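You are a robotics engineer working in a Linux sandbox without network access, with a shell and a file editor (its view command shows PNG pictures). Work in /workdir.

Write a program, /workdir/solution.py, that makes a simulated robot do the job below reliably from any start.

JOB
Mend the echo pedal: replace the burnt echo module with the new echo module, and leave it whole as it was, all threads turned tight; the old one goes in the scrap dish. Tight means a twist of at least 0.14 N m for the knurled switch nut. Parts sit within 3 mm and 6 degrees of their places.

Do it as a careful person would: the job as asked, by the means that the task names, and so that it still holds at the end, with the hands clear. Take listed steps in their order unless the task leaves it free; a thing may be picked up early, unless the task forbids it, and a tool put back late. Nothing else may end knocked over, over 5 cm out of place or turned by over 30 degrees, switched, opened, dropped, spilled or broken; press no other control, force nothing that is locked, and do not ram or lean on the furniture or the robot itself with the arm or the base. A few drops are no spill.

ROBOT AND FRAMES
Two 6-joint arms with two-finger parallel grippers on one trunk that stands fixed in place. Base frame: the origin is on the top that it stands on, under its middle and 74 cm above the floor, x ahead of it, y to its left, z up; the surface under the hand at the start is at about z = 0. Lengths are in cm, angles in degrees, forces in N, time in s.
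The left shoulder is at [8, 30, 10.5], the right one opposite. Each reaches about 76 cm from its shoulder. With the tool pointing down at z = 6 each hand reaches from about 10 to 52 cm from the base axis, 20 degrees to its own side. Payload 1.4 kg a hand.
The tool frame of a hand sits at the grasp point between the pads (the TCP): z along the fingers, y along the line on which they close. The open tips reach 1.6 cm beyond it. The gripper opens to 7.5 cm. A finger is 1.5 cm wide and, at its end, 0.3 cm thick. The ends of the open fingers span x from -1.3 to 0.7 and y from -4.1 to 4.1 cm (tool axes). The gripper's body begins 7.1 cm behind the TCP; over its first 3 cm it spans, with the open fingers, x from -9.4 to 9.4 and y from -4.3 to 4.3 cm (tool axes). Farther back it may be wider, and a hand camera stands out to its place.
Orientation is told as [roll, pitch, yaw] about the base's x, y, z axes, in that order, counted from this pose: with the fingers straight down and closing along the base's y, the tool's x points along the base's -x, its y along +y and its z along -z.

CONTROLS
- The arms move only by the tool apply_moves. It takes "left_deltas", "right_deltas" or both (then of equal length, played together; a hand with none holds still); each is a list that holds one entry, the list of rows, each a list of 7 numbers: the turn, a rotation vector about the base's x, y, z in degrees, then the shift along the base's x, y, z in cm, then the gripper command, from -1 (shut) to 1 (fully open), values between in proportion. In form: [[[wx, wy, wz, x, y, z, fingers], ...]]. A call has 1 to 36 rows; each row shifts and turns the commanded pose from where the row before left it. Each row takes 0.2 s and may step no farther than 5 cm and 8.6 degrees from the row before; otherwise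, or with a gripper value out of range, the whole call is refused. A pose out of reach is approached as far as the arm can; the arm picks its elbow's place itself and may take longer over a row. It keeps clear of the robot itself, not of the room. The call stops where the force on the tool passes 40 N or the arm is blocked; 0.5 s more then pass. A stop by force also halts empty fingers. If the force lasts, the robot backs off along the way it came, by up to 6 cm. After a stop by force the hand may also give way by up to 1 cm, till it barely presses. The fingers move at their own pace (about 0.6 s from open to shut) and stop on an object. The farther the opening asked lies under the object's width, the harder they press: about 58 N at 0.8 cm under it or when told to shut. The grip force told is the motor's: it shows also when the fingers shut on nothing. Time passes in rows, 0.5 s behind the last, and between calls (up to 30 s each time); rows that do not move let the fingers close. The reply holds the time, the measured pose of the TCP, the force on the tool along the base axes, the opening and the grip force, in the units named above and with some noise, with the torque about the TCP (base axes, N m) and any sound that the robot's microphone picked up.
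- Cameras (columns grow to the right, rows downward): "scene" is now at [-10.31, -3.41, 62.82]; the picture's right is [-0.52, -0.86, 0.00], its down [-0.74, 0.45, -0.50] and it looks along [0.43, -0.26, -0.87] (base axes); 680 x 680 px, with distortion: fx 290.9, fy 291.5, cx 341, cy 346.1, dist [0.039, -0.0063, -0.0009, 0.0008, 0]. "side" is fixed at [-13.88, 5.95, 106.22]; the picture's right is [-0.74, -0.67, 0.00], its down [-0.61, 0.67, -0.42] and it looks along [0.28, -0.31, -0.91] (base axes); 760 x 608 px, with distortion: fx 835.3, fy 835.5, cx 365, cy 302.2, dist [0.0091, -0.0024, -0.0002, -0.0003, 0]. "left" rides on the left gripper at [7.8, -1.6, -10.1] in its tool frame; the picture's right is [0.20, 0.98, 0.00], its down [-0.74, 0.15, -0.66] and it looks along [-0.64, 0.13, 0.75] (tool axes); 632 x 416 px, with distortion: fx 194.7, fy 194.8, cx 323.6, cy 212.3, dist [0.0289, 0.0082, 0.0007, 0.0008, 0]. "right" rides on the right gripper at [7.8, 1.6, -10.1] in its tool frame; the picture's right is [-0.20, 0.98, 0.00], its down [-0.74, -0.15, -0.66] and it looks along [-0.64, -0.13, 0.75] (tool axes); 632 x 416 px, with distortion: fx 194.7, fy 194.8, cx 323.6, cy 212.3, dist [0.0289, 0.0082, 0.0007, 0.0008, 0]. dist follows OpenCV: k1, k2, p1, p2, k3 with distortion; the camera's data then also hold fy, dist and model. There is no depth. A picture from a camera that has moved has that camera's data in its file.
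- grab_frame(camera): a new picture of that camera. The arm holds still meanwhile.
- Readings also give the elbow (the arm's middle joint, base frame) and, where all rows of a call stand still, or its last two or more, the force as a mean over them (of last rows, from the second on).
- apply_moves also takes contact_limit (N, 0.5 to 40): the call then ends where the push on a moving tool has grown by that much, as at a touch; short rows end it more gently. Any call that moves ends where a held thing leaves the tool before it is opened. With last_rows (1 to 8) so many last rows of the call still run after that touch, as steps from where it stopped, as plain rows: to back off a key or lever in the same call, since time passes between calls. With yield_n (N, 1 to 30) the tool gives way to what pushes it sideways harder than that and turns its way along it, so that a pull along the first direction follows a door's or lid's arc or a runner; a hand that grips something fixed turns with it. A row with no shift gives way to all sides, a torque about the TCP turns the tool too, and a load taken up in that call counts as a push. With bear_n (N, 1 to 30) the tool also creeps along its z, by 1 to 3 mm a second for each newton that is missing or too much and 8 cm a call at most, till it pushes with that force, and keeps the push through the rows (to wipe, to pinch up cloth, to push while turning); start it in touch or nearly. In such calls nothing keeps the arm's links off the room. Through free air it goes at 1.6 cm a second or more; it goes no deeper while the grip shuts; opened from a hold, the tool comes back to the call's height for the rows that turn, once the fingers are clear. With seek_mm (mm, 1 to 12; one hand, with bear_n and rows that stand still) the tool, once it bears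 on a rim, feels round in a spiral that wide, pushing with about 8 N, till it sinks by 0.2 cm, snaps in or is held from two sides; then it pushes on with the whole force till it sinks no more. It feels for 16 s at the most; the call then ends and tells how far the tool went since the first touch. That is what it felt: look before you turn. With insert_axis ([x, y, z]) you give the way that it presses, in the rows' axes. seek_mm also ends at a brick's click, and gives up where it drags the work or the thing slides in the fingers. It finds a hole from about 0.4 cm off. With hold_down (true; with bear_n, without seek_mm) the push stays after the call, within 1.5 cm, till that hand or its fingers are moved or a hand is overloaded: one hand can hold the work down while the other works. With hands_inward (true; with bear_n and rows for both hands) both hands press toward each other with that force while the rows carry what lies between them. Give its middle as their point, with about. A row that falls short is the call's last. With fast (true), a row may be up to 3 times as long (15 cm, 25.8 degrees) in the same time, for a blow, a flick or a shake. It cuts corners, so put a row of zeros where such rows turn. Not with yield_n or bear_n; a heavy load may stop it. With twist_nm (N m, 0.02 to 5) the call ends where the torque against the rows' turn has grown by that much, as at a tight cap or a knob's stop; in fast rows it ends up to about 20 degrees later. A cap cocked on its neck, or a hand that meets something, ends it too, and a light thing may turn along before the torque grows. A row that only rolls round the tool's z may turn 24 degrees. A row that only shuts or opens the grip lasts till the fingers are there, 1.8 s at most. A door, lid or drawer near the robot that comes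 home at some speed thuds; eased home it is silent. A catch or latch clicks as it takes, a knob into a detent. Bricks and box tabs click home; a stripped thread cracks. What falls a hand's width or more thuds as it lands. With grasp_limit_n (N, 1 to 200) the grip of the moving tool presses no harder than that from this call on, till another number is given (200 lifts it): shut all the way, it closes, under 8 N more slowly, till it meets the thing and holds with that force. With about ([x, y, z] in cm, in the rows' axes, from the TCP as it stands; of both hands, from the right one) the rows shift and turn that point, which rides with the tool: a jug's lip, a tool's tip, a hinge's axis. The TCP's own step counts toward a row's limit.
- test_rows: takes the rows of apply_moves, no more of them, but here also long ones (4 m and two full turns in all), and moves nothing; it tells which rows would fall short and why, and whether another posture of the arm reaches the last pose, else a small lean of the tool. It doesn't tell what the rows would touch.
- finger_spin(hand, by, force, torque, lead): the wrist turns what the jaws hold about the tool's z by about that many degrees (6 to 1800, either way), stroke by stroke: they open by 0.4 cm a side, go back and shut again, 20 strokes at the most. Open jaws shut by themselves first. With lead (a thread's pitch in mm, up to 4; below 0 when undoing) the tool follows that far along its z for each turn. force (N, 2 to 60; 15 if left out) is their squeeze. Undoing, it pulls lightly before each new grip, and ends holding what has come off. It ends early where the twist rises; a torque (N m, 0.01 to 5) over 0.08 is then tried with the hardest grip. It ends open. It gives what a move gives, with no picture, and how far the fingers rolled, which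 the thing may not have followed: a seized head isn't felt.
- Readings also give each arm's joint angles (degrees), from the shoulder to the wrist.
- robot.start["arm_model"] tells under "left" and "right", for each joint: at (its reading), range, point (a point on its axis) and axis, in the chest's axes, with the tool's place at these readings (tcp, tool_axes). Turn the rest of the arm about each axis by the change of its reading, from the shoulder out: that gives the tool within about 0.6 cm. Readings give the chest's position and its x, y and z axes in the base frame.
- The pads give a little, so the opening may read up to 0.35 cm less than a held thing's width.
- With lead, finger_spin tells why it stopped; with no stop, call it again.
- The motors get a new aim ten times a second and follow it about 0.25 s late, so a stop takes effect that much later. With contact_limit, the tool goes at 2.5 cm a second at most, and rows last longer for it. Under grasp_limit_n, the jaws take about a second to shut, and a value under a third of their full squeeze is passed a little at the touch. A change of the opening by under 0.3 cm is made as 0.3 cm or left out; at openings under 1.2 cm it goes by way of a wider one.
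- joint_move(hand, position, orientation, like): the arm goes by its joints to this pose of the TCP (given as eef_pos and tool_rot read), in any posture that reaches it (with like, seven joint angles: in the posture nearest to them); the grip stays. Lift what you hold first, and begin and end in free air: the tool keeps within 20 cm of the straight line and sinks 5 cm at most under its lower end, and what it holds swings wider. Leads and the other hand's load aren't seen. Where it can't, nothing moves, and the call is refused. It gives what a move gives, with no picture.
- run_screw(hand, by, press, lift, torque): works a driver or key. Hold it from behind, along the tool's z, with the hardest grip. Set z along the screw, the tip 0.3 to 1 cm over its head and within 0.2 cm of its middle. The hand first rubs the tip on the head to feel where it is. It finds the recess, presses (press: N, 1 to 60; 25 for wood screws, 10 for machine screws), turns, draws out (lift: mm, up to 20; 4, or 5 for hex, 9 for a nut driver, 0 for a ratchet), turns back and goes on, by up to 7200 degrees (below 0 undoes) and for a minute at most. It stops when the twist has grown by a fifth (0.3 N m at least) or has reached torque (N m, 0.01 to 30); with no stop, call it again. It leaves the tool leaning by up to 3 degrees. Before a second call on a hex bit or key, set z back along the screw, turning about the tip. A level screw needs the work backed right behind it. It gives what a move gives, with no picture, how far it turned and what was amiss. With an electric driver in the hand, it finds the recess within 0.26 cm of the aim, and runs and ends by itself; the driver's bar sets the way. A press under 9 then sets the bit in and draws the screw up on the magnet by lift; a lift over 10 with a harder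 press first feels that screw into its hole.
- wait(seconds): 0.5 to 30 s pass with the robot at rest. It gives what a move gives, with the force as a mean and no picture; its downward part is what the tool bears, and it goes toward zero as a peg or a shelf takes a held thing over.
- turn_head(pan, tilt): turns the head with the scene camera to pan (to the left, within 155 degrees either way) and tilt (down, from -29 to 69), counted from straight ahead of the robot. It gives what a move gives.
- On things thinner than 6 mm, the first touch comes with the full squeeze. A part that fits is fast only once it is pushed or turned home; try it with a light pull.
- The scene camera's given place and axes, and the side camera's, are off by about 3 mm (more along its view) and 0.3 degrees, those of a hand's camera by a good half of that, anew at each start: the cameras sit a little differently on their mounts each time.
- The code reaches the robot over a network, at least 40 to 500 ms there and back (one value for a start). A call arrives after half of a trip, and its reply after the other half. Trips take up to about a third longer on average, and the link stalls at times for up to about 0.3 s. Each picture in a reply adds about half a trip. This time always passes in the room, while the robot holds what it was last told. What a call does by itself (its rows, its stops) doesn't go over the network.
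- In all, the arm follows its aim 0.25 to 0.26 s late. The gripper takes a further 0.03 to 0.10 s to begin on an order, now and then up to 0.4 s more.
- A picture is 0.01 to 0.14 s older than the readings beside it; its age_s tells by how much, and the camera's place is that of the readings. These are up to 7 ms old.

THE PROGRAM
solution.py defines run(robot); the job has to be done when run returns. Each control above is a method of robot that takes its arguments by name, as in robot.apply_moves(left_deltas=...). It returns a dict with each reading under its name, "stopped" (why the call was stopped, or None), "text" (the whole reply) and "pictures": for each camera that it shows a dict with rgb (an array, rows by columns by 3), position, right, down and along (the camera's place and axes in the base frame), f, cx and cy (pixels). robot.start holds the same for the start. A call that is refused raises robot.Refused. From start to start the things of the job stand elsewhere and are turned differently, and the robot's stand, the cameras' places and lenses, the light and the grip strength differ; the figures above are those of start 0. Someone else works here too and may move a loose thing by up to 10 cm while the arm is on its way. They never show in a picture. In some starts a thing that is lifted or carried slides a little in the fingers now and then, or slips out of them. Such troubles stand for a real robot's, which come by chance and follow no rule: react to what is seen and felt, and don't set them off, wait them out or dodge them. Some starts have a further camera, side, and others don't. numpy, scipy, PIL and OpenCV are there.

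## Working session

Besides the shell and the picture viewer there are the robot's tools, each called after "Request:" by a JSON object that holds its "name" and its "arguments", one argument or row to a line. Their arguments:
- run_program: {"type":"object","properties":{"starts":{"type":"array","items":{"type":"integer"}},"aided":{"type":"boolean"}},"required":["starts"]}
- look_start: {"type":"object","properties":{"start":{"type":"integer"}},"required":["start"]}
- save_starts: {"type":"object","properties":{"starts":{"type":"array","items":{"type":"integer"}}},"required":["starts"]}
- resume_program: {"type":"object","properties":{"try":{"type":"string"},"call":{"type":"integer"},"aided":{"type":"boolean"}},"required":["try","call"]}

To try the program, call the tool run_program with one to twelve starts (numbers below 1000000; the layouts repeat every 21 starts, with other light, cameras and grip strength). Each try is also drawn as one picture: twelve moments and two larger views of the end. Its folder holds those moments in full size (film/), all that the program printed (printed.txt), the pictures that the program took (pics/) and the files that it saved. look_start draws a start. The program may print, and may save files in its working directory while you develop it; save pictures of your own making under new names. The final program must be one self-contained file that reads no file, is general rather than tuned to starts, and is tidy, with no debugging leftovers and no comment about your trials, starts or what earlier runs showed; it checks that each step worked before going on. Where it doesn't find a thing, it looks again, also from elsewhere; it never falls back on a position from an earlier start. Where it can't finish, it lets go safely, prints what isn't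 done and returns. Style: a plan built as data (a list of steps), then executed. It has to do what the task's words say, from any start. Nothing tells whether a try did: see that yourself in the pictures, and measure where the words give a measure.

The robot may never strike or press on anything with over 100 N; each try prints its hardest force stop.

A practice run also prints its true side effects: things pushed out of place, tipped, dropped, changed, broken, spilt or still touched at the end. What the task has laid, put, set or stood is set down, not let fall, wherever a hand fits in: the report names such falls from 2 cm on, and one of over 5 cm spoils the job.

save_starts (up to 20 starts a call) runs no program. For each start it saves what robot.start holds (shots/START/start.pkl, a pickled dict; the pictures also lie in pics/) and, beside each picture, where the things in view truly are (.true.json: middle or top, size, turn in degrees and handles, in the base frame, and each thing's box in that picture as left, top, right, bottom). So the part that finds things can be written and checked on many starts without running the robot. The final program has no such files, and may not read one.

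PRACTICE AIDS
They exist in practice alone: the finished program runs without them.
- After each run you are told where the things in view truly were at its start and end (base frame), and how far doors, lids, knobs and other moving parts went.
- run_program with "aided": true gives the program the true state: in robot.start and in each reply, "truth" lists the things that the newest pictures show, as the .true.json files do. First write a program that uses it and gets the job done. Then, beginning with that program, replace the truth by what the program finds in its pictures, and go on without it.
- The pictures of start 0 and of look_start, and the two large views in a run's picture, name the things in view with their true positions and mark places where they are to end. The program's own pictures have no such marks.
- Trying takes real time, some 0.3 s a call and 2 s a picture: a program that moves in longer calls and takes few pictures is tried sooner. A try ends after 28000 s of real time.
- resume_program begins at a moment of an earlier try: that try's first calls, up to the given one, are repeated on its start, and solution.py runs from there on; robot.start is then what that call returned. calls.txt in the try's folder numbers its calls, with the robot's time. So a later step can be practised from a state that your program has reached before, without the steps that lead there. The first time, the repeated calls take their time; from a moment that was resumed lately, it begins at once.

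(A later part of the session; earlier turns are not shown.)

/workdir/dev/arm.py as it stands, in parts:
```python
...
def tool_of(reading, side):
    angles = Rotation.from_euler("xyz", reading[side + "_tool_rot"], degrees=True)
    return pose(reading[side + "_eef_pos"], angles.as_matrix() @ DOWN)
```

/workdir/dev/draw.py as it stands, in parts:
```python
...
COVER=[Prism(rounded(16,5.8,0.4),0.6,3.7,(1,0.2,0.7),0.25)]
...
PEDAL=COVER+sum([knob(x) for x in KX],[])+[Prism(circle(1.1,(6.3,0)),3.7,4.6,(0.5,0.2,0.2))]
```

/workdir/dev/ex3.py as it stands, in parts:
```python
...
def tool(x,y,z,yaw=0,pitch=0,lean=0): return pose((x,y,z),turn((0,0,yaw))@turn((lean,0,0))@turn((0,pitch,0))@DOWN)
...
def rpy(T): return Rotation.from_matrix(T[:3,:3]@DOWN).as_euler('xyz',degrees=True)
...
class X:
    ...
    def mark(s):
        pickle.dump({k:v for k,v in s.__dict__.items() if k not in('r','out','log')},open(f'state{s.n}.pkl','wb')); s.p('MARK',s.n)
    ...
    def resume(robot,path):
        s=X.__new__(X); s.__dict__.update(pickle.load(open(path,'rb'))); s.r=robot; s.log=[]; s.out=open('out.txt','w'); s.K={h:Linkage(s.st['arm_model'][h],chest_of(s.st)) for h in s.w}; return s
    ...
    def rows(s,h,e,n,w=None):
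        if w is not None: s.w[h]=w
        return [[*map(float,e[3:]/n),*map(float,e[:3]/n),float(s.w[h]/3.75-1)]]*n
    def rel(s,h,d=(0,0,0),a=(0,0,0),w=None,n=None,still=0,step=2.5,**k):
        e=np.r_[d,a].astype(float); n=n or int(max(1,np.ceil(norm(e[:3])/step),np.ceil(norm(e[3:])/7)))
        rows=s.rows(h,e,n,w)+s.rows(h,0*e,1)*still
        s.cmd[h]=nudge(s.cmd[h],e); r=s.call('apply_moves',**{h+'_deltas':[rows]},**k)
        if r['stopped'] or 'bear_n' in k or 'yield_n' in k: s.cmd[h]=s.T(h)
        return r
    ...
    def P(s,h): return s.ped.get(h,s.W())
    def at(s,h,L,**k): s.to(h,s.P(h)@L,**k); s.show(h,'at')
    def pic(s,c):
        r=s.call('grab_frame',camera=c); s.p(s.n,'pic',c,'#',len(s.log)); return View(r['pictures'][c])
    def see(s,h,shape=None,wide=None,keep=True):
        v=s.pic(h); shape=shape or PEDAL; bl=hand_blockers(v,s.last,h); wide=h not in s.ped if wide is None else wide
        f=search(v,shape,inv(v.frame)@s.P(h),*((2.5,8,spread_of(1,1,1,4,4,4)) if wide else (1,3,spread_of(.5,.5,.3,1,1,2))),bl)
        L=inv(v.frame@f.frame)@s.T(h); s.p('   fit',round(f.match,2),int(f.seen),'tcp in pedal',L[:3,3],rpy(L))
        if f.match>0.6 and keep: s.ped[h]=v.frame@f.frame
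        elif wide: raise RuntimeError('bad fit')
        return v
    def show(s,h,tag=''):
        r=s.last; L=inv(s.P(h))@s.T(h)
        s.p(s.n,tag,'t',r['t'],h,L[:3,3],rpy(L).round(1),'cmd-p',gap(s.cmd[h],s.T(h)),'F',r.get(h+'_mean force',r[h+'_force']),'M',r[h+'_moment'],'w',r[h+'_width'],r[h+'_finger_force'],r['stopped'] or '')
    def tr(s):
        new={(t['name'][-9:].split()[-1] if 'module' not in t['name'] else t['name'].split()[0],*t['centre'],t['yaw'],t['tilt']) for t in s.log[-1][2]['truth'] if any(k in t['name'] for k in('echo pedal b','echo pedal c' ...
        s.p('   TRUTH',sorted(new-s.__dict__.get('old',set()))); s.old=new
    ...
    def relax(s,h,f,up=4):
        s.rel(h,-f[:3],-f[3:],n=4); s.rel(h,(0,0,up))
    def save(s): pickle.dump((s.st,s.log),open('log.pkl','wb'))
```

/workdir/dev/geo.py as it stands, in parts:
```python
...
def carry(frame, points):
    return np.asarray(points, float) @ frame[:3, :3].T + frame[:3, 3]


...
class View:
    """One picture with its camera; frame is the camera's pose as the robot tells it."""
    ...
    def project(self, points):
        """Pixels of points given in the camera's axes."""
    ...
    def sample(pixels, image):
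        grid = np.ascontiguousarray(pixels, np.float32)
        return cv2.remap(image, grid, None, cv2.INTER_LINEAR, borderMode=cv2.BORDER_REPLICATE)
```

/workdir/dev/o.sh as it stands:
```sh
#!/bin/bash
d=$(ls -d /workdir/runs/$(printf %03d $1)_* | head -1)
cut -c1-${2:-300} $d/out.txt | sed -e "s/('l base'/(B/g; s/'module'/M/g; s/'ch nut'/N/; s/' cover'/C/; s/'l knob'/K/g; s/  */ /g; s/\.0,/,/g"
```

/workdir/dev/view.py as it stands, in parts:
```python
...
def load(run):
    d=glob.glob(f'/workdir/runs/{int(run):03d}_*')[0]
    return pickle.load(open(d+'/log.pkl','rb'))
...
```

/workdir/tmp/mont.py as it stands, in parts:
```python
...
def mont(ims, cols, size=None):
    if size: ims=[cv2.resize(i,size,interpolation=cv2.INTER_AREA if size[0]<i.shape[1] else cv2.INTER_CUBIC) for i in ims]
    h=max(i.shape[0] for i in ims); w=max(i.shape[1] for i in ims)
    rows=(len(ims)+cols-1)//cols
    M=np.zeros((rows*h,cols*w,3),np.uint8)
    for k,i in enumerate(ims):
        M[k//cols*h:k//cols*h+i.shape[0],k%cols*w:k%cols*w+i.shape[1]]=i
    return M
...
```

```bash
cd /workdir; python3 - <<'E'
import sys; sys.path.insert(0,'dev')
from ex3 import *
st,log=load(12)
for i,(n,k,r,c) in enumerate(log):
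    if n=='apply_moves' and (8<i<34 or i>50):
        T=tool_of(r,'right'); rows=np.array(k['right_deltas'][0])
        print(120+i,rows[:,2:6].sum(0),rows[-1,6].round(2),'z',T[2,3],'cmd-p',gap(c['right'],T),'F',r['right_force'],r['right_width'])
E
```

```text
129 [100.    0.    0.    0.1] -1.0 z 5.55 cmd-p [-0.48  0.   -0.06 -0.77  0.74  0.07] F [3.0, 0.4, 0.3] 1.93
130 [0.  0.  0.  0.6] -1.0 z 5.61 cmd-p [-0.42  0.07  0.48 -0.59  0.65  0.16] F [1.4, -0.6, -1.7] 1.93
131 [ 0.   0.   0.  -0.6] -1.0 z 5.54 cmd-p [-0.47 -0.03 -0.05 -0.64  0.79  0.06] F [3.2, 0.1, 0.7] 1.93
132 [0. 0. 0. 0.] -0.15 z 5.49 cmd-p [-0.37  0.09 -0.   -0.6   0.65  0.06] F [2.5, 0.5, 0.1] 3.22
133 [-120.      0.      0.     -0.03] -0.15 z 5.51 cmd-p [-0.33  0.07 -0.05  1.   -0.55 -1.14] F [-3.2, -2.1, -1.0] 3.22
134 [0. 0. 0. 0.] -1.0 z 5.54 cmd-p [-0.2   0.21 -0.08  0.94 -0.47 -0.84] F [1.7, 1.8, 0.9] 2.07
135 [120.    0.    0.    0.1] -1.0 z 5.72 cmd-p [-0.35  0.21 -0.16 -0.02  0.47 -0.04] F [1.7, -0.5, -0.2] 2.07
136 [0.  0.  0.  0.6] -1.0 z 5.77 cmd-p [-0.3   0.26  0.39  0.07  0.42 -0.04] F [0.9, -1.4, -3.9] 2.07
137 [ 0.   0.   0.  -0.6] -1.0 z 5.72 cmd-p [-0.32  0.23 -0.16  0.03  0.56 -0.04] F [6.3, 3.3, 2.6] 2.07
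138 [0. 0. 0. 0.] -0.15 z 5.73 cmd-p [-0.3   0.24 -0.17  0.03  0.56 -0.04] F [1.7, 0.4, 0.4] 3.15
139 [-120.      0.      0.     -0.03] -0.15 z 5.74 cmd-p [-0.31  0.1  -0.21  0.8  -0.44 -0.94] F [1.0, -0.3, 0.4] 3.15
140 [0. 0. 0. 0.] -1.0 z 5.76 cmd-p [-0.19  0.19 -0.23  0.97 -0.69 -0.84] F [2.1, 0.1, 1.0] 2.07
141 [120.    0.    0.    0.1] -1.0 z 5.91 cmd-p [-0.37  0.22 -0.28  0.03  0.78 -0.14] F [7.0, 3.5, 0.9] 2.05
142 [0.  0.  0.  0.6] -1.0 z 5.95 cmd-p [-0.3   0.27  0.28  0.16  0.6  -0.04] F [0.6, 0.2, -5.1] 2.05
143 [ 0.   0.   0.  -0.6] -1.0 z 5.91 cmd-p [-0.34  0.22 -0.28 -0.06  0.83 -0.14] F [5.1, 3.7, 0.5] 2.05
144 [0. 0. 0. 0.] -0.15 z 5.9 cmd-p [-0.34  0.23 -0.27 -0.06  0.83 -0.14] F [1.2, 0.3, -0.2] 3.24
145 [-120.      0.      0.     -0.03] -0.15 z 5.87 cmd-p [-0.3   0.01 -0.27  0.97 -0.33 -0.74] F [3.8, 3.0, 1.0] 3.24
146 [0. 0. 0. 0.] -1.0 z 5.86 cmd-p [-0.16  0.17 -0.26  1.19 -0.67 -0.64] F [0.3, 0.7, -0.2] 1.96
147 [120.    0.    0.    0.1] -1.0 z 6.0 cmd-p [-0.31  0.38 -0.3   0.12  0.51 -0.14] F [-3.8, -4.2, -1.1] 1.93
148 [0.  0.  0.  0.6] -1.0 z 6.05 cmd-p [-0.27  0.42  0.25  0.21  0.47 -0.14] F [-1.1, -2.6, -2.2] 1.93
149 [ 0.   0.   0.  -0.6] -1.0 z 6.0 cmd-p [-0.32  0.37 -0.3   0.16  0.6  -0.14] F [2.3, -1.3, 0.9] 1.93
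150 [0. 0. 0. 0.] -0.15 z 6.0 cmd-p [-0.31  0.37 -0.3   0.07  0.65 -0.24] F [2.1, -0.4, 0.1] 3.24
151 [-120.      0.      0.     -0.03] -0.15 z 6.03 cmd-p [-0.35  0.16 -0.36  0.97 -0.33 -0.94] F [1.8, 1.2, 0.4] 3.24
152 [0. 0. 0. 0.] -1.0 z 6.01 cmd-p [-0.18  0.19 -0.34  1.27 -0.61 -0.74] F [1.8, 0.3, 0.2] 2.05
153 [120.    0.    0.    0.1] -1.0 z 6.19 cmd-p [-0.36  0.28 -0.42  0.48  0.33  0.06] F [2.1, -1.2, 0.8] 2.05
171 [120.    0.    0.    0.1] -1.0 z 6.6 cmd-p [-0.35  0.44 -0.62  0.4   0.82  0.86] F [-1.4, -2.3, -0.3] 0.81
172 [0.  0.  0.  0.6] -1.0 z 6.63 cmd-p [-0.3   0.49 -0.05  0.44  0.69  0.86] F [-0.8, -1.6, -3.0] 0.81
173 [ 0.   0.   0.  -0.6] -1.0 z 6.59 cmd-p [-0.35  0.44 -0.61  0.4   0.82  0.86] F [3.1, 0.7, 0.5] 0.81
174 [0. 0. 0. 0.] -0.15 z 6.58 cmd-p [-0.3   0.27 -0.6   0.35  0.96 -0.04] F [2.2, 1.1, 1.2] 3.22
175 [-120.      0.      0.     -0.03] -0.15 z 6.61 cmd-p [-0.27  0.18 -0.66  0.83 -0.3  -0.84] F [-3.6, -2.4, -1.9] 3.22
177 [0. 0. 0. 3.] -0.15 z 9.34 cmd-p [-0.13  0.33 -0.39  1.11 -0.72 -0.74] F [2.4, 2.1, -2.1] 3.22
```

```bash
cd /workdir; cat > solution.py <<'E'
import sys; sys.path.insert(0,'/workdir/dev')
from ex3 import *
def run(robot):
    e=X.resume(robot,'/workdir/runs/011_start8/state119.pkl'); h='right'; w='left'
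    try:
        shape=COVER+PEDAL[-1:]
        e.at(h,tool(6.1,0,5.45,10),it=1,n=6); e.see(h,shape); e.at(h,tool(6.3,0,5.45,10),it=2)
        for k in range(30):
            e.rel(h,w=0); e.show(h,'grip')
            e.rel(h,a=(0,0,140),n=10)
            e.show(h,'turned'); e.tr(); z=e.T(h)[2,3]
            e.rel(h,(0,0,0.7)); 
            if e.T(h)[2,3]>z+0.35: break
            e.rel(h,(0,0,-0.7)); e.rel(h,w=3.2)
            dz=5.45+0.035*k-(inv(e.P(h))@e.T(h))[2,3]
            e.rel(h,(0,0,dz),a=(0,0,-140),n=10)
        e.show(h,'lift'); e.pic(h); e.rel(h,(0,0,3)); e.tr(); e.pic(h); e.mark()
        e.relax(w,e.fw); e.at(w,tool(-14,0,11,90,0,-10),it=0,w=3)
        e.at(h,tool(9,-8,9,90),it=0); e.at(h,tool(9,-8,2.2,90),it=1); e.rel(h,(0,0,-0.9),n=4); e.show(h); e.tr(); e.rel(h,w=3.4); e.rel(h,(0,0,7)); e.tr(); e.pic(h)
        e.at(h,tool(0.5,0,9,170),it=0,w=7.5); e.see(h,COVER); e.mark()
        e.at(h,tool(1.5,0,6.5,180),it=1); e.see(h,COVER); e.at(h,tool(1.5,0,3.6,180),it=2); e.rel(h,w=0); e.show(h); e.see(h,COVER,keep=False); e.mark()
        for k in range(4): e.rel(h,(0,0,0.7)); e.show(h); e.tr()
        e.rel(h,(0,0,4),n=4); e.show(h); e.tr(); e.pic(h); e.pic(w); e.mark()
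    finally: e.save()
E
```

```text
(no output)
```

Request:
{"name": "resume_program", "arguments": {
  "try": "011_start8",
  "call": 119,
  "aided": true
}}

```text
start 8: the program ran to its end; ended at 484 s after 216 calls; force stops 0; side effects: ep base is still touched; ep cover is still touched; picture: runs/013_start8/film.png
truly, at the start (base frame, cm): echo pedal base middle [24.3, -7.7, 2.7], turned -77.0 degrees; echo pedal cover middle [24.3, -7.6, 2.2], turned -77.0 degrees; new echo module middle [14.2, 10.8, 1.3], turned -95.0 degrees; knurled switch nut middle [25.8, -13.8, 4.1], turned -77.0 degrees; pedal knob middle [22.9, -1.6, 4.6], turned -77.0 degrees; pedal knob middle [23.6, -4.7, 4.6], turned -77.0 degrees; pedal knob middle [24.4, -7.8, 4.6], turned -77.0 degrees; scrap dish top [22.5, -40.2, 0.4], turned -106.0 degrees; patch lead middle [34.7, 33.7, 0.7]; power plug middle [46.7, 31.6, 0.9], turned -90.0 degrees; power plug middle [46.7, 35.6, 0.9], turned -90.0 degrees; power plug middle [46.7, 38.8, 0.9], turned -90.0 degrees; patch lead middle [34.7, 40.9, 0.7]; patch plug middle [24.8, 31.6, 1.1], turned -90.0 degrees; patch lead tray middle [31.2, 40.8, 0.5], turned -90.0 degrees; power plug middle [46.7, 42.8, 0.9], turned -90.0 degrees
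truly, at the end (base frame, cm): echo pedal base middle [22.5, -7.4, 6.4], turned -83.0 degrees; echo pedal cover middle [22.6, -7.5, 5.9], turned -83.0 degrees; new echo module middle [14.2, 10.8, 1.3], turned -95.0 degrees; knurled switch nut middle [23.3, -13.6, 8.8], turned 20.0 degrees; pedal knob middle [15.2, -0.8, 0.8], turned -76.0 degrees; pedal knob middle [16.4, -4.4, 0.8], turned -77.0 degrees; pedal knob middle [16.6, -7.5, 0.8], turned -79.0 degrees; spares dish middle [14.6, 10.7, 0.7], turned -95.0 degrees; echo pedal leaflet middle [43.1, -11.3, 13.3], turned -87.0 degrees; patch plug middle [24.8, 31.6, 1.1], turned -90.0 degrees; scrap dish middle [22.5, -40.2, 0.7], turned -106.0 degrees; patch plug middle [24.8, 35.6, 1.1], turned -90.0 degrees; patch lead middle [34.7, 33.7, 0.7]; patch plug middle [24.8, 38.8, 1.1], turned -90.0 degrees; power plug middle [46.7, 31.6, 0.9], turned -90.0 degrees; patch lead tray middle [31.2, 40.8, 0.5], turned -90.0 degrees
```

```bash
cd /workdir; dev/o.sh 13 200 | grep -v ' grip ' | sed 's/cmd-p \[\([^]]*\)\]/c[\1]/' | awk '/turned/{print $1,$2,$4,$6,$7,$8,$9,"w",$(NF-1); next}{print}'
```

```text
121 at t 137.2 right [ 6.22 -0.02 5.43] [-0.8 -0.3 10.3] c[-0.28 0.23 0. 0.77 -0.99 -0.69] F [6.1, 1.7, 0.8] M [0, 0.03, 0.07] w 3.2 0.0 
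122 pic right # 3
 fit 0.93 107 tcp in pedal [6.46 0.02 5.6 ] [-0.94 -0.71 10.26]
125 at t 140.8 right [6.36 0.07 5.54] [-0.4 -0.1 10.3] c[-0.19 0.33 -0.23 1. -0.81 -0.56] F [1.3, 0.1, 2.8] M [0.01, 0.01, -0.02] w 3.2 0.1 
127 turned 144.9 [6.45 0.35 5.75] [ w 1.96
 TRUTH [('base', 24.5, -7.5, 2.7, -77, 0), ('cover', 24.5, -7.4, 2.2, -77, 0), ('nut', 25.9, -13.6, 4.2, 49, 0)]
133 turned 154.9 [ 7.46 -0.4 5.75] w 1.91
 TRUTH [('cover', 24.5, -7.5, 2.2, -77, 0), ('nut', 25.9, -13.6, 4.2, -174, 0)]
139 turned 165.2 [ 7.64 -0.55 5.77] w 1.89
 TRUTH [('cover', 24.6, -7.5, 2.2, -77, 0), ('nut', 25.9, -13.6, 4.3, -48, 0)]
145 turned 175.5 [ 5.54 -0.94 5.63] w 0.0
 TRUTH [('cover', 24.6, -7.6, 2.1, -77, 0), ('nut', 25.9, -13.6, 4.2, -119, 0)]
151 turned 186.3 [4.54 0.82 5.67] [ w 0.0
 TRUTH [('nut', 26, -13.7, 4.2, -141, 0)]
157 turned 196.4 [ 7.72 -0.58 5.71] w 1.89
 TRUTH [('cover', 24.6, -7.6, 2.2, -77, 0), ('nut', 25.9, -13.7, 4.3, -4, 0)]
163 turned 206.7 [ 5.13 -1.16 5.62] w 0.0
 TRUTH [('base', 24.5, -7.6, 2.7, -77, 0), ('cover', 24.6, -7.6, 2.1, -77, 0), ('nut', 25.9, -13.7, 4.2, -66, 0)]
169 turned 216.9 [4.45 0.72 5.65] [ w 0.0
 TRUTH [('nut', 25.9, -13.7, 4.2, -67, 0)]
175 turned 227.0 [6.52 0.28 5.69] [ w 2.09
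 TRUTH [('nut', 25.9, -13.7, 4.3, 71, 0)]
181 turned 237.2 [ 5.15 -1.2 5.61] w 0.0
 TRUTH [('cover', 24.6, -7.7, 2.1, -77, 0), ('nut', 25.9, -13.7, 4.3, 60, 0)]
 187 apply_moves ['the right forearm leant on something, up to 4 N']
187 turned 247.4 [4.4 0.66 5.67] [ w 0.0
 TRUTH [('cover', 24.6, -7.6, 2.1, -77, 0), ('nut', 25.9, -13.8, 4.3, 47, 0)]
 188 apply_moves ['the right forearm leant on something, up to 4 N']
 189 apply_moves ['the right forearm leant on something, up to 5 N']
193 turned 257.5 [ 7.75 -0.59 5.71] w 1.91
 TRUTH [('base', 24.5, -7.6, 2.7, -78, 0), ('cover', 24.6, -7.7, 2.1, -78, 0), ('nut', 25.8, -13.8, 4.3, -175, 0)]
199 turned 267.6 [ 5.34 -1.22 5.61] w 0.0
 TRUTH [('nut', 25.8, -13.8, 4.3, 109, 0)]
205 turned 277.8 [4.57 0.9 5.69] [ w 0.0
 TRUTH [('base', 24.5, -7.7, 2.7, -78, 0), ('nut', 25.9, -13.8, 4.3, 92, 0)]
211 turned 287.9 [6.7 0.12 5.7 ] w 1.98
 TRUTH [('nut', 25.8, -13.8, 4.3, -130, 0)]
217 turned 298.0 [ 6.31 -1.21 5.65] w 0.0
 TRUTH [('nut', 25.9, -13.8, 4.3, -148, 0)]
223 turned 308.6 [4.81 0.83 5.69] [ w 0.0
 TRUTH [('cover', 24.6, -7.8, 2.1, -78, 0), ('nut', 25.9, -13.8, 4.3, 135, 0)]
229 turned 318.7 [ 5.76 -0.79 5.65] w 0.0
 TRUTH [('base', 24.6, -7.7, 2.7, -77, 0), ('cover', 24.7, -7.8, 2.1, -77, 0), ('nut', 26, -13.9, 4.3, 103, 0)]
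235 turned 329.3 [5.23 0.59 5.69] [ w 0.0
 TRUTH [('base', 24.6, -7.7, 2.7, -78, 0), ('cover', 24.6, -7.8, 2.1, -78, 0), ('nut', 25.9, -13.9, 4.3, 60, 0)]
241 turned 339.4 [ 7.61 -0.36 5.76] w 1.93
 TRUTH [('base', 24.6, -7.8, 2.7, -78, 0), ('cover', 24.6, -7.8, 2.2, -78, 0), ('nut', 25.9, -13.9, 4.3, -177, 0)]
247 turned 349.8 [ 7.37 -0.09 5.83] w 1.96
 TRUTH [('base', 24.6, -7.8, 2.7, -77, 0), ('cover', 24.7, -7.8, 2.2, -77, 0), ('nut', 26, -13.9, 4.4, -40, 0)]
253 turned 359.9 [7.25 0.03 6.14] [ w 1.96
 TRUTH [('nut', 26, -13.9, 4.4, 95, 0)]
259 turned 370.0 [ 7.33 -0.06 6.35] w 1.96
 TRUTH [('cover', 24.7, -7.9, 2.2, -77, 0), ('nut', 26, -13.9, 4.4, -133, 0)]
265 turned 380.2 [ 7.37 -0.08 6.42] w 1.96
 TRUTH [('nut', 26, -14, 4.5, 1, 0)]
271 turned 390.4 [ 7.32 -0.02 6.31] w 2.07
 TRUTH [('nut', 26, -14, 4.5, 125, 0)]
277 turned 400.6 [ 7.4 -0.05 6.55] w 2.07
 TRUTH [('base', 24.7, -7.8, 2.7, -77, 0), ('cover', 24.8, -7.9, 2.2, -77, 0), ('nut', 26.1, -14, 4.5, -109, 0)]
283 turned 410.7 [ 7.53 -0.06 6.28] w 1.96
 TRUTH [('nut', 26.1, -14, 4.6, 7, 0)]
289 turned 420.8 [ 7.46 -0.04 6.52] w 1.96
 TRUTH [('base', 24.7, -7.9, 2.7, -77, 0), ('nut', 26.1, -14, 4.6, 137, 0)]
295 turned 431.1 [ 7.46 -0.08 6.57] w 1.96
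 TRUTH [('cover', 24.7, -7.9, 2.2, -77, 0), ('nut', 26.1, -14, 4.6, -88, 0)]
301 turned 441.6 [ 7.6 -0.11 6.54] w 1.96
 TRUTH [('cover', 24.8, -7.9, 2.2, -77, 0), ('nut', 26.1, -14, 4.7, 46, 0)]
305 lift t 447.7 right [6.25 0.27 6.49] [ 0.2 -0.1 10.4] c[-0.38 0.17 -0.33 0.76 -0.26 -0.66] F [4.5, 3.2, 1.7] M [-0.07, 0, 0.02] w 3.15 0.2 
306 pic right # 187
 TRUTH [('cover', 24.7, -8, 2.2, -77, 0), ('nut', 26.1, -14, 4.7, 26, 0)]
308 pic right # 189
MARK 308
311 at t 454.1 left [-14.08 -0.36 10.68] [-9.7 0.3 90.2] c[ 0.36 0.03 0.33 -0.22 -0.37 -0.13] F [-0.9, -0.4, -2.4] M [-0.13, 0, 0.04] w 2.99 0.1 
312 at t 457.4 right [ 9.2 -7.69 9.3 ] [-0.6 -0.6 90.2] c[-0.36 0.12 -0.29 0.39 0.71 -0.19] F [2.5, 0.6, 0.7] M [-0.04, 0.02, -0.07] w 3.15 0.0 
314 at t 459.8 right [ 9.2 -7.93 2.15] [-0.7 -0.1 90.4] c[-0.4 0.29 -0.24 0.76 0.71 -0.57] F [1.3, -1, 1.0] M [-0.02, 0.03, 0.03] w 3.15 0.1 
315 t 461.4 right [ 9.05 -7.96 1.77] [-0.6 -0.2 90.4] c[-0.33 0.15 -0.76 0.64 0.78 -0.56] F [-0.1, -0.5, 6.5] M [0.09, -0.07, -0.04] w 3.15 0.0 
 TRUTH []
 TRUTH []
318 pic right # 199
 319 apply_moves ['right hand out of reach, approached as far as the arm can: row 9 (row 9: the arm would meet the other arm; sho']
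319 at t 467.4 right [ 3.5 -2.65 8.99] [ -0.6 -0.3 143.8] c[ 1.86 3.54 -0.05 0.43 0.83 26.22] F [-0.2, -2.1, -0.7] M [-0.01, -0.01, -0.04] w 7.45 0.0 
320 pic right # 201
 fit 0.96 169 tcp in pedal [ 2.52 -3.06 8.9 ] [ 0.34 -0.13 142.91]
MARK 320
322 at t 470.6 right [ 2.71 -0.84 5.92] [ 0.3 1.3 169.6] c[ 2.11 3.86 0.07 0.83 0.71 26.1 ] F [-0.9, -1, 0.1] M [-0.09, 0.06, -0.13] w 7.45 0.0 
323 pic right # 204
 fit 0.94 183 tcp in pedal [ 2.76 -0.97 5.79] [ -0.07 0.97 169.64]
326 at t 475.4 right [ 2.33 -1.83 1.98] [ 3.2 2.7 175. ] c[ 1.23 3.35 -0.21 1.4 4.06 26. ] F [-2.8, -4.7, 1.5] M [0.02, -0.17, -0.11] w 7.45 0.8 
327 t 477.2 right [ 2.3 -2.13 2.03] [ 3.9 2.7 174.9] c[ 1.53 3.4 -0.26 1.67 3.41 26.12] F [-0.61, -0.63, 1.63] M [0.07, -0.23, -0.07] w 5.87 54.0 
328 pic right # 209
 fit 0.21 119 tcp in pedal [ 1.33 -3.33 2.02] [ 3.87 2.72 172.46]
MARK 328
329 t 478.7 right [ 2.34 -2.17 2.09] [ 4.1 2.8 175. ] c[ 1.56 3.45 0.38 1.84 3.26 26.03] F [-1.3, -1.8, -3.8] M [-0.08, -0.12, -0.08] w 5.87 53.4 
 TRUTH [('base', 22.9, -7.3, 2.7, -86, 0), ('cover', 22.9, -7.4, 2.2, -85, 1), ('nut', 23.4, -13.6, 4.7, 18, 0)]
330 t 479.8 right [ 2.42 -2.31 2.34] [ 4.6 3. 175.1] c[ 1.67 3.55 0.82 2.22 2.88 25.94] F [0.3, 0.3, -5.6] M [-0.07, -0.12, -0.09] w 5.84 52.5 
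 TRUTH [('base', 22.7, -7.4, 2.8, -85, 1), ('cover', 22.7, -7.5, 2.4, -84, 2), ('nut', 23.3, -13.6, 5, 19, 1)]
331 t 480.8 right [ 2.47 -2.55 2.94] [ 5.4 3.6 175.2] c[ 1.88 3.65 0.92 3.09 2.37 25.87] F [-0.2, 0, -5.1] M [-0.14, -0.1, -0.01] w 5.82 51.2 
 TRUTH [('base', 22.5, -7.5, 3.3, -84, 3), ('cover', 22.5, -7.6, 2.8, -83, 4), ('nut', 23.2, -13.7, 5.7, 19, 3)]
332 t 481.8 right [ 2.47 -2.47 3.72] [ 5.3 3.5 175.2] c[ 1.79 3.62 0.84 2.95 2.42 25.86] F [0.5, -0.8, -6.7] M [-0.15, -0.07, -0.01] w 5.82 51.0 
 TRUTH [('base', 22.5, -7.5, 4.1, -84, 3), ('cover', 22.6, -7.5, 3.6, -83, 4), ('nut', 23.3, -13.6, 6.4, 20, 3)]
 333 apply_moves ['right hand out of reach, approached as far as the arm can: row 3 (row 3: the arm would meet the other arm; sho']
333 t 483.2 right [ 2.5 -2.49 6.06] [ 5.5 3.6 175.4] c[ 1.77 3.62 2.5 3.12 2.28 25.67] F [-0.6, -2.4, -6.4] M [-0.18, -0.12, 0.01] w 5.82 51.3 
 TRUTH [('base', 22.5, -7.4, 6.4, -84, 4), ('cover', 22.6, -7.5, 5.9, -83, 4), ('nut', 23.3, -13.6, 8.8, 20, 4)]
334 pic right # 215
335 pic left # 216
MARK 335
```

```bash
cd /workdir; python3 - <<'E'
import sys; sys.path.insert(0,'dev')
from ex3 import *
st,log=load(13); S=pickle.load(open('runs/013_start8/state308.pkl','rb')); P=S['ped']['right']
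t0=0
for i,(n,k,r,c) in enumerate(log):
    if n=='apply_moves' and (5<i<32):
        T=tool_of(r,'right'); rows=np.array(k['right_deltas'][0]); L=inv(P)@T
        print(120+i,round(r['t']-t0,1),rows[:,2:6].sum(0)[[0,3]],rows[-1,6].round(2),L[:3,3],rpy(L).round(1),'c',gap(c['right'],T).round(1),'F',r['right_force'],r['right_width'],np.array(r['right_joint angles'])[[0,1,3,4,5,6]])
    t0=r.get('t',t0)
E
```

```text
126 1.2 [0. 0.] -1.0 [6.35 0.11 5.55] [-0.3 -0.  10.4] c [-0.2  0.3 -0.2  0.9 -0.8 -0.7] F [1.5, -0.6, 2.3] 2.05 [ 29.5  -0.7 122.1  60.4  89.6  95.3]
127 2.9 [140.   0.] -1.0 [6.45 0.35 5.75] [ -2.8  -0.4 149.5] c [-0.5  0.4 -0.4 -0.3  0.9  0.2] F [5.7, 4.1, 4.0] 1.96 [ 44.7   7.3 113.1  59.1  91.5 -28.5]
128 1.1 [0.  0.7] -1.0 [6.48 0.29 5.78] [ -2.8  -0.3 149.5] c [-0.4  0.4  0.2 -0.2  0.8  0.2] F [1.5, -2.5, -3.5] 1.96 [ 44.7   7.2 113.1  59.3  91.5 -28.5]
129 1.0 [ 0.  -0.7] -1.0 [6.44 0.33 5.74] [ -2.9  -0.4 149.5] c [-0.5  0.4 -0.4 -0.2  0.9  0.2] F [2.8, -0.6, 2.2] 1.96 [ 44.8   7.3 113.1  59.1  91.5 -28.5]
130 1.0 [0. 0.] -0.15 [6.4  0.37 5.79] [ -3.7  -0.4 150. ] c [-0.5  0.3 -0.5 -0.   1.7 -0.3] F [0.8, 0.5, 2.4] 3.24 [ 45.2   7.  113.3  58.8  92.2 -28.5]
131 2.8 [-140.     -0.34] -0.15 [ 5.41 -0.38  5.55] [-0.4  2.5 11.1] c [ 0.5 -0.5 -0.6 -1.4 -1.9 -1.4] F [1.5, 1.5, 2.8] 3.24 [ 30.2  -0.9 122.8  59.8  87.   95.3]
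132 1.3 [0. 0.] -1.0 [ 5.43 -0.06  5.5 ] [ 0.1  2.4 10.9] c [ 0.2 -0.5 -0.5 -1.5 -1.4 -1.2] F [-0.1, 1.9, 1.9] 1.91 [ 30.   -0.9 122.7  59.2  87.2  95.4]
133 2.8 [140.   0.] -1.0 [ 7.46 -0.4   5.75] [ -3.    2.7 149.3] c [ 0.   1.5 -0.8  2.8  0.2  0.3] F [4.7, -1.8, 5.0] 1.91 [ 44.6   7.3 113.6  61.2  93.1 -28.4]
134 1.0 [0.  0.7] -1.0 [ 7.48 -0.42  5.78] [ -3.    2.7 149.2] c [ 0.   1.5 -0.1  2.8  0.2  0.4] F [1.9, -3.2, -0.8] 1.91 [ 44.6   7.3 113.6  61.3  93.2 -28.4]
135 1.0 [ 0.  -0.7] -1.0 [ 7.47 -0.41  5.74] [ -3.    2.7 149.2] c [ 0.   1.5 -0.8  2.8  0.2  0.4] F [3.1, -0.3, 6.8] 1.91 [ 44.6   7.3 113.7  61.2  93.2 -28.4]
136 1.2 [0. 0.] -0.15 [ 7.42 -0.12  5.78] [ -3.6   2.1 149.9] c [-0.3  1.4 -0.8  2.4  0.9 -0.3] F [1.8, -0.4, 4.6] 3.22 [ 44.6   7.  113.8  60.5  93.3 -29.2]
137 3.1 [-140.     -0.29] -0.15 [ 5.25 -0.56  5.55] [-0.7  3.2 11.2] c [ 0.7 -0.6 -0.9 -1.9 -2.4 -1.4] F [0.7, 0.1, 2.8] 3.22 [ 30.2  -1.  123.   59.9  86.3  95.3]
138 1.2 [0. 0.] -1.0 [ 5.27 -0.04  5.52] [ 0.3  2.8 10.9] c [ 0.2 -0.7 -0.8 -1.9 -1.3 -1.1] F [-1.4, 1.0, 4.4] 1.91 [ 30.1  -0.9 122.8  58.9  86.8  95.6]
139 2.8 [140.   0.] -1.0 [ 7.64 -0.55  5.77] [ -3.4   3.2 149.3] c [ 0.1  1.7 -1.1  3.4  0.4  0.3] F [2.8, -0.9, 7.0] 1.89 [ 44.8   7.1 114.   61.4  93.7 -28.2]
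140 1.1 [0.  0.7] -1.0 [ 7.65 -0.56  5.77] [ -3.4   3.2 149.2] c [ 0.1  1.7 -0.4  3.4  0.4  0.4] F [-3.1, -8.7, -0.5] 1.89 [ 44.8   7.1 113.9  61.4  93.7 -28.2]
141 1.0 [ 0.  -0.7] -1.0 [ 7.64 -0.55  5.74] [ -3.4   3.2 149.2] c [ 0.1  1.7 -1.1  3.4  0.4  0.4] F [3.3, 0.1, 10.1] 1.89 [ 44.8   7.2 114.   61.3  93.7 -28.2]
142 1.3 [0. 0.] -0.15 [ 7.6  -0.26  5.77] [ -3.9   2.5 150.1] c [-0.2  1.6 -1.1  2.8  1.1 -0.5] F [1.1, -2.3, 6.2] 3.17 [ 44.8   6.8 114.2  60.6  93.8 -29.1]
143 2.8 [-140.     -0.25] -0.15 [ 4.98 -0.75  5.53] [-0.8  4.1 11.5] c [ 0.9 -0.8 -1.1 -2.7 -2.9 -1.7] F [1.3, 0.9, 5.9] 3.17 [ 30.3  -1.1 123.3  59.7  85.4  95. ]
144 1.2 [0. 0.] -1.0 [ 4.56 -0.04  5.8 ] [ 0.8  5.3 11.3] c [ 0.3 -1.4 -1.4 -4.4 -1.9 -1.5] F [-0.7, 2.0, 6.7] 0.0 [ 30.1  -1.  122.9  58.3  84.3  95.1]
145 2.9 [140.   0.] -1.0 [ 5.54 -0.94  5.63] [  0.1  -0.9 149.5] c [ 1.  -0.2 -1.2 -1.6 -1.8  0.3] F [-0.2, 7.9, 10.6] 0.0 [ 45.9   6.8 113.7  59.9  88.7 -27.3]
146 1.1 [0.  0.7] -1.0 [ 5.55 -0.95  5.66] [ -0.   -0.9 149.7] c [ 1.  -0.2 -0.6 -1.5 -1.7  0.1] F [0.4, 2.9, 3.1] 0.0 [ 46.    6.7 113.7  60.   88.7 -27.4]
147 1.0 [ 0.  -0.7] -1.0 [ 5.57 -0.92  5.61] [ -0.   -0.9 149.7] c [ 1.  -0.2 -1.2 -1.5 -1.7  0.1] F [-4.2, 1.0, 10.0] 0.0 [ 45.9   6.8 113.7  59.9  88.8 -27.5]
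148 1.6 [0. 0.] -0.15 [ 5.   -1.92  5.73] [  2.6  -0.9 149.8] c [ 2.1 -0.5 -1.4 -2.3 -4.2 -0. ] F [-3.7, 4.3, 11.3] 3.15 [ 46.6   6.6 113.7  61.2  86.4 -26.9]
149 2.8 [-140.     -0.17] -0.15 [4.52 2.55 5.71] [ 6.2  3.9 10.3] c [-2.2 -2.  -1.4 -5.3  3.6 -0.2] F [0.4, 2.8, 3.8] 3.17 [ 29.8  -0.6 122.7  52.7  86.3  96.3]
150 1.2 [0. 0.] -1.0 [4.85 1.37 5.47] [ 3.8  3.9 10.2] c [-1.1 -1.4 -1.2 -4.3  1.4 -0.2] F [1.2, 1.8, 5.3] 0.0 [ 29.8  -1.  123.4  54.8  86.1  96.2]
151 3.1 [140.   0.] -1.0 [4.54 0.82 5.67] [ -2.1  -5.2 149.8] c [-0.5 -1.6 -1.4 -5.1  1.6  0. ] F [3.6, 6.1, 10.2] 0.0 [ 45.7   6.6 113.4  55.7  88.6 -27.5]
```

```bash
cd /workdir; cat > dev/fing.py <<'E'
from ex3 import *
ims={'left':[],'right':[]}; mounts=[]
for n in range(40):
    st=pickle.load(open(f'/workdir/shots/{n}/start.pkl','rb'))
    for h in ims:
        v=View(st['pictures'][h]); T=inv(v.frame)@tool_of(st,h); mounts.append((h,inv(T)))
        ys,zs=np.meshgrid(np.arange(-8,8,1/50),np.arange(3,-7,-1/50))
        p=np.stack([np.full_like(ys,0.45),ys,zs],-1)
        g=v.sample(v.project(carry(T,p)),v.image).mean(2)
        ims[h].append(g)
for h in ims:
    M=np.array([m for k,m in mounts if k==h]); print(h,M[:,:3,3].mean(0),M[:,:3,3].std(0),M[:,:3,2].std(0))
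out=[]
for h in ims:
    a=np.mean(ims[h],0); a=(np.clip((a-0.25)/0.6,0,1)*255).astype(np.uint8); a=cv2.cvtColor(a,cv2.COLOR_GRAY2BGR)
    for y in range(-8,8): cv2.line(a,((y+8)*50,0),((y+8)*50,8),(0,0,255))
    for z in range(-7,3): cv2.line(a,(0,(3-z)*50),(8,(3-z)*50),(0,0,255))
    out.append(a)
for h in ims:
    for k in (3,): out.append(cv2.cvtColor((np.clip((ims[h][k]-0.2)/0.6,0,1)*255).astype(np.uint8),cv2.COLOR_GRAY2BGR))
cv2.imwrite('/workdir/tmp/v.png',mont(out,2))
E
cd dev; python3 fing.py
```

```text
left [  7.78  -1.61 -10.15] [0.07 0.06 0.02] [0. 0. 0.]
right [ 7.76  1.62 -9.99] [0.03 0.04 0.02] [0. 0. 0.]
```

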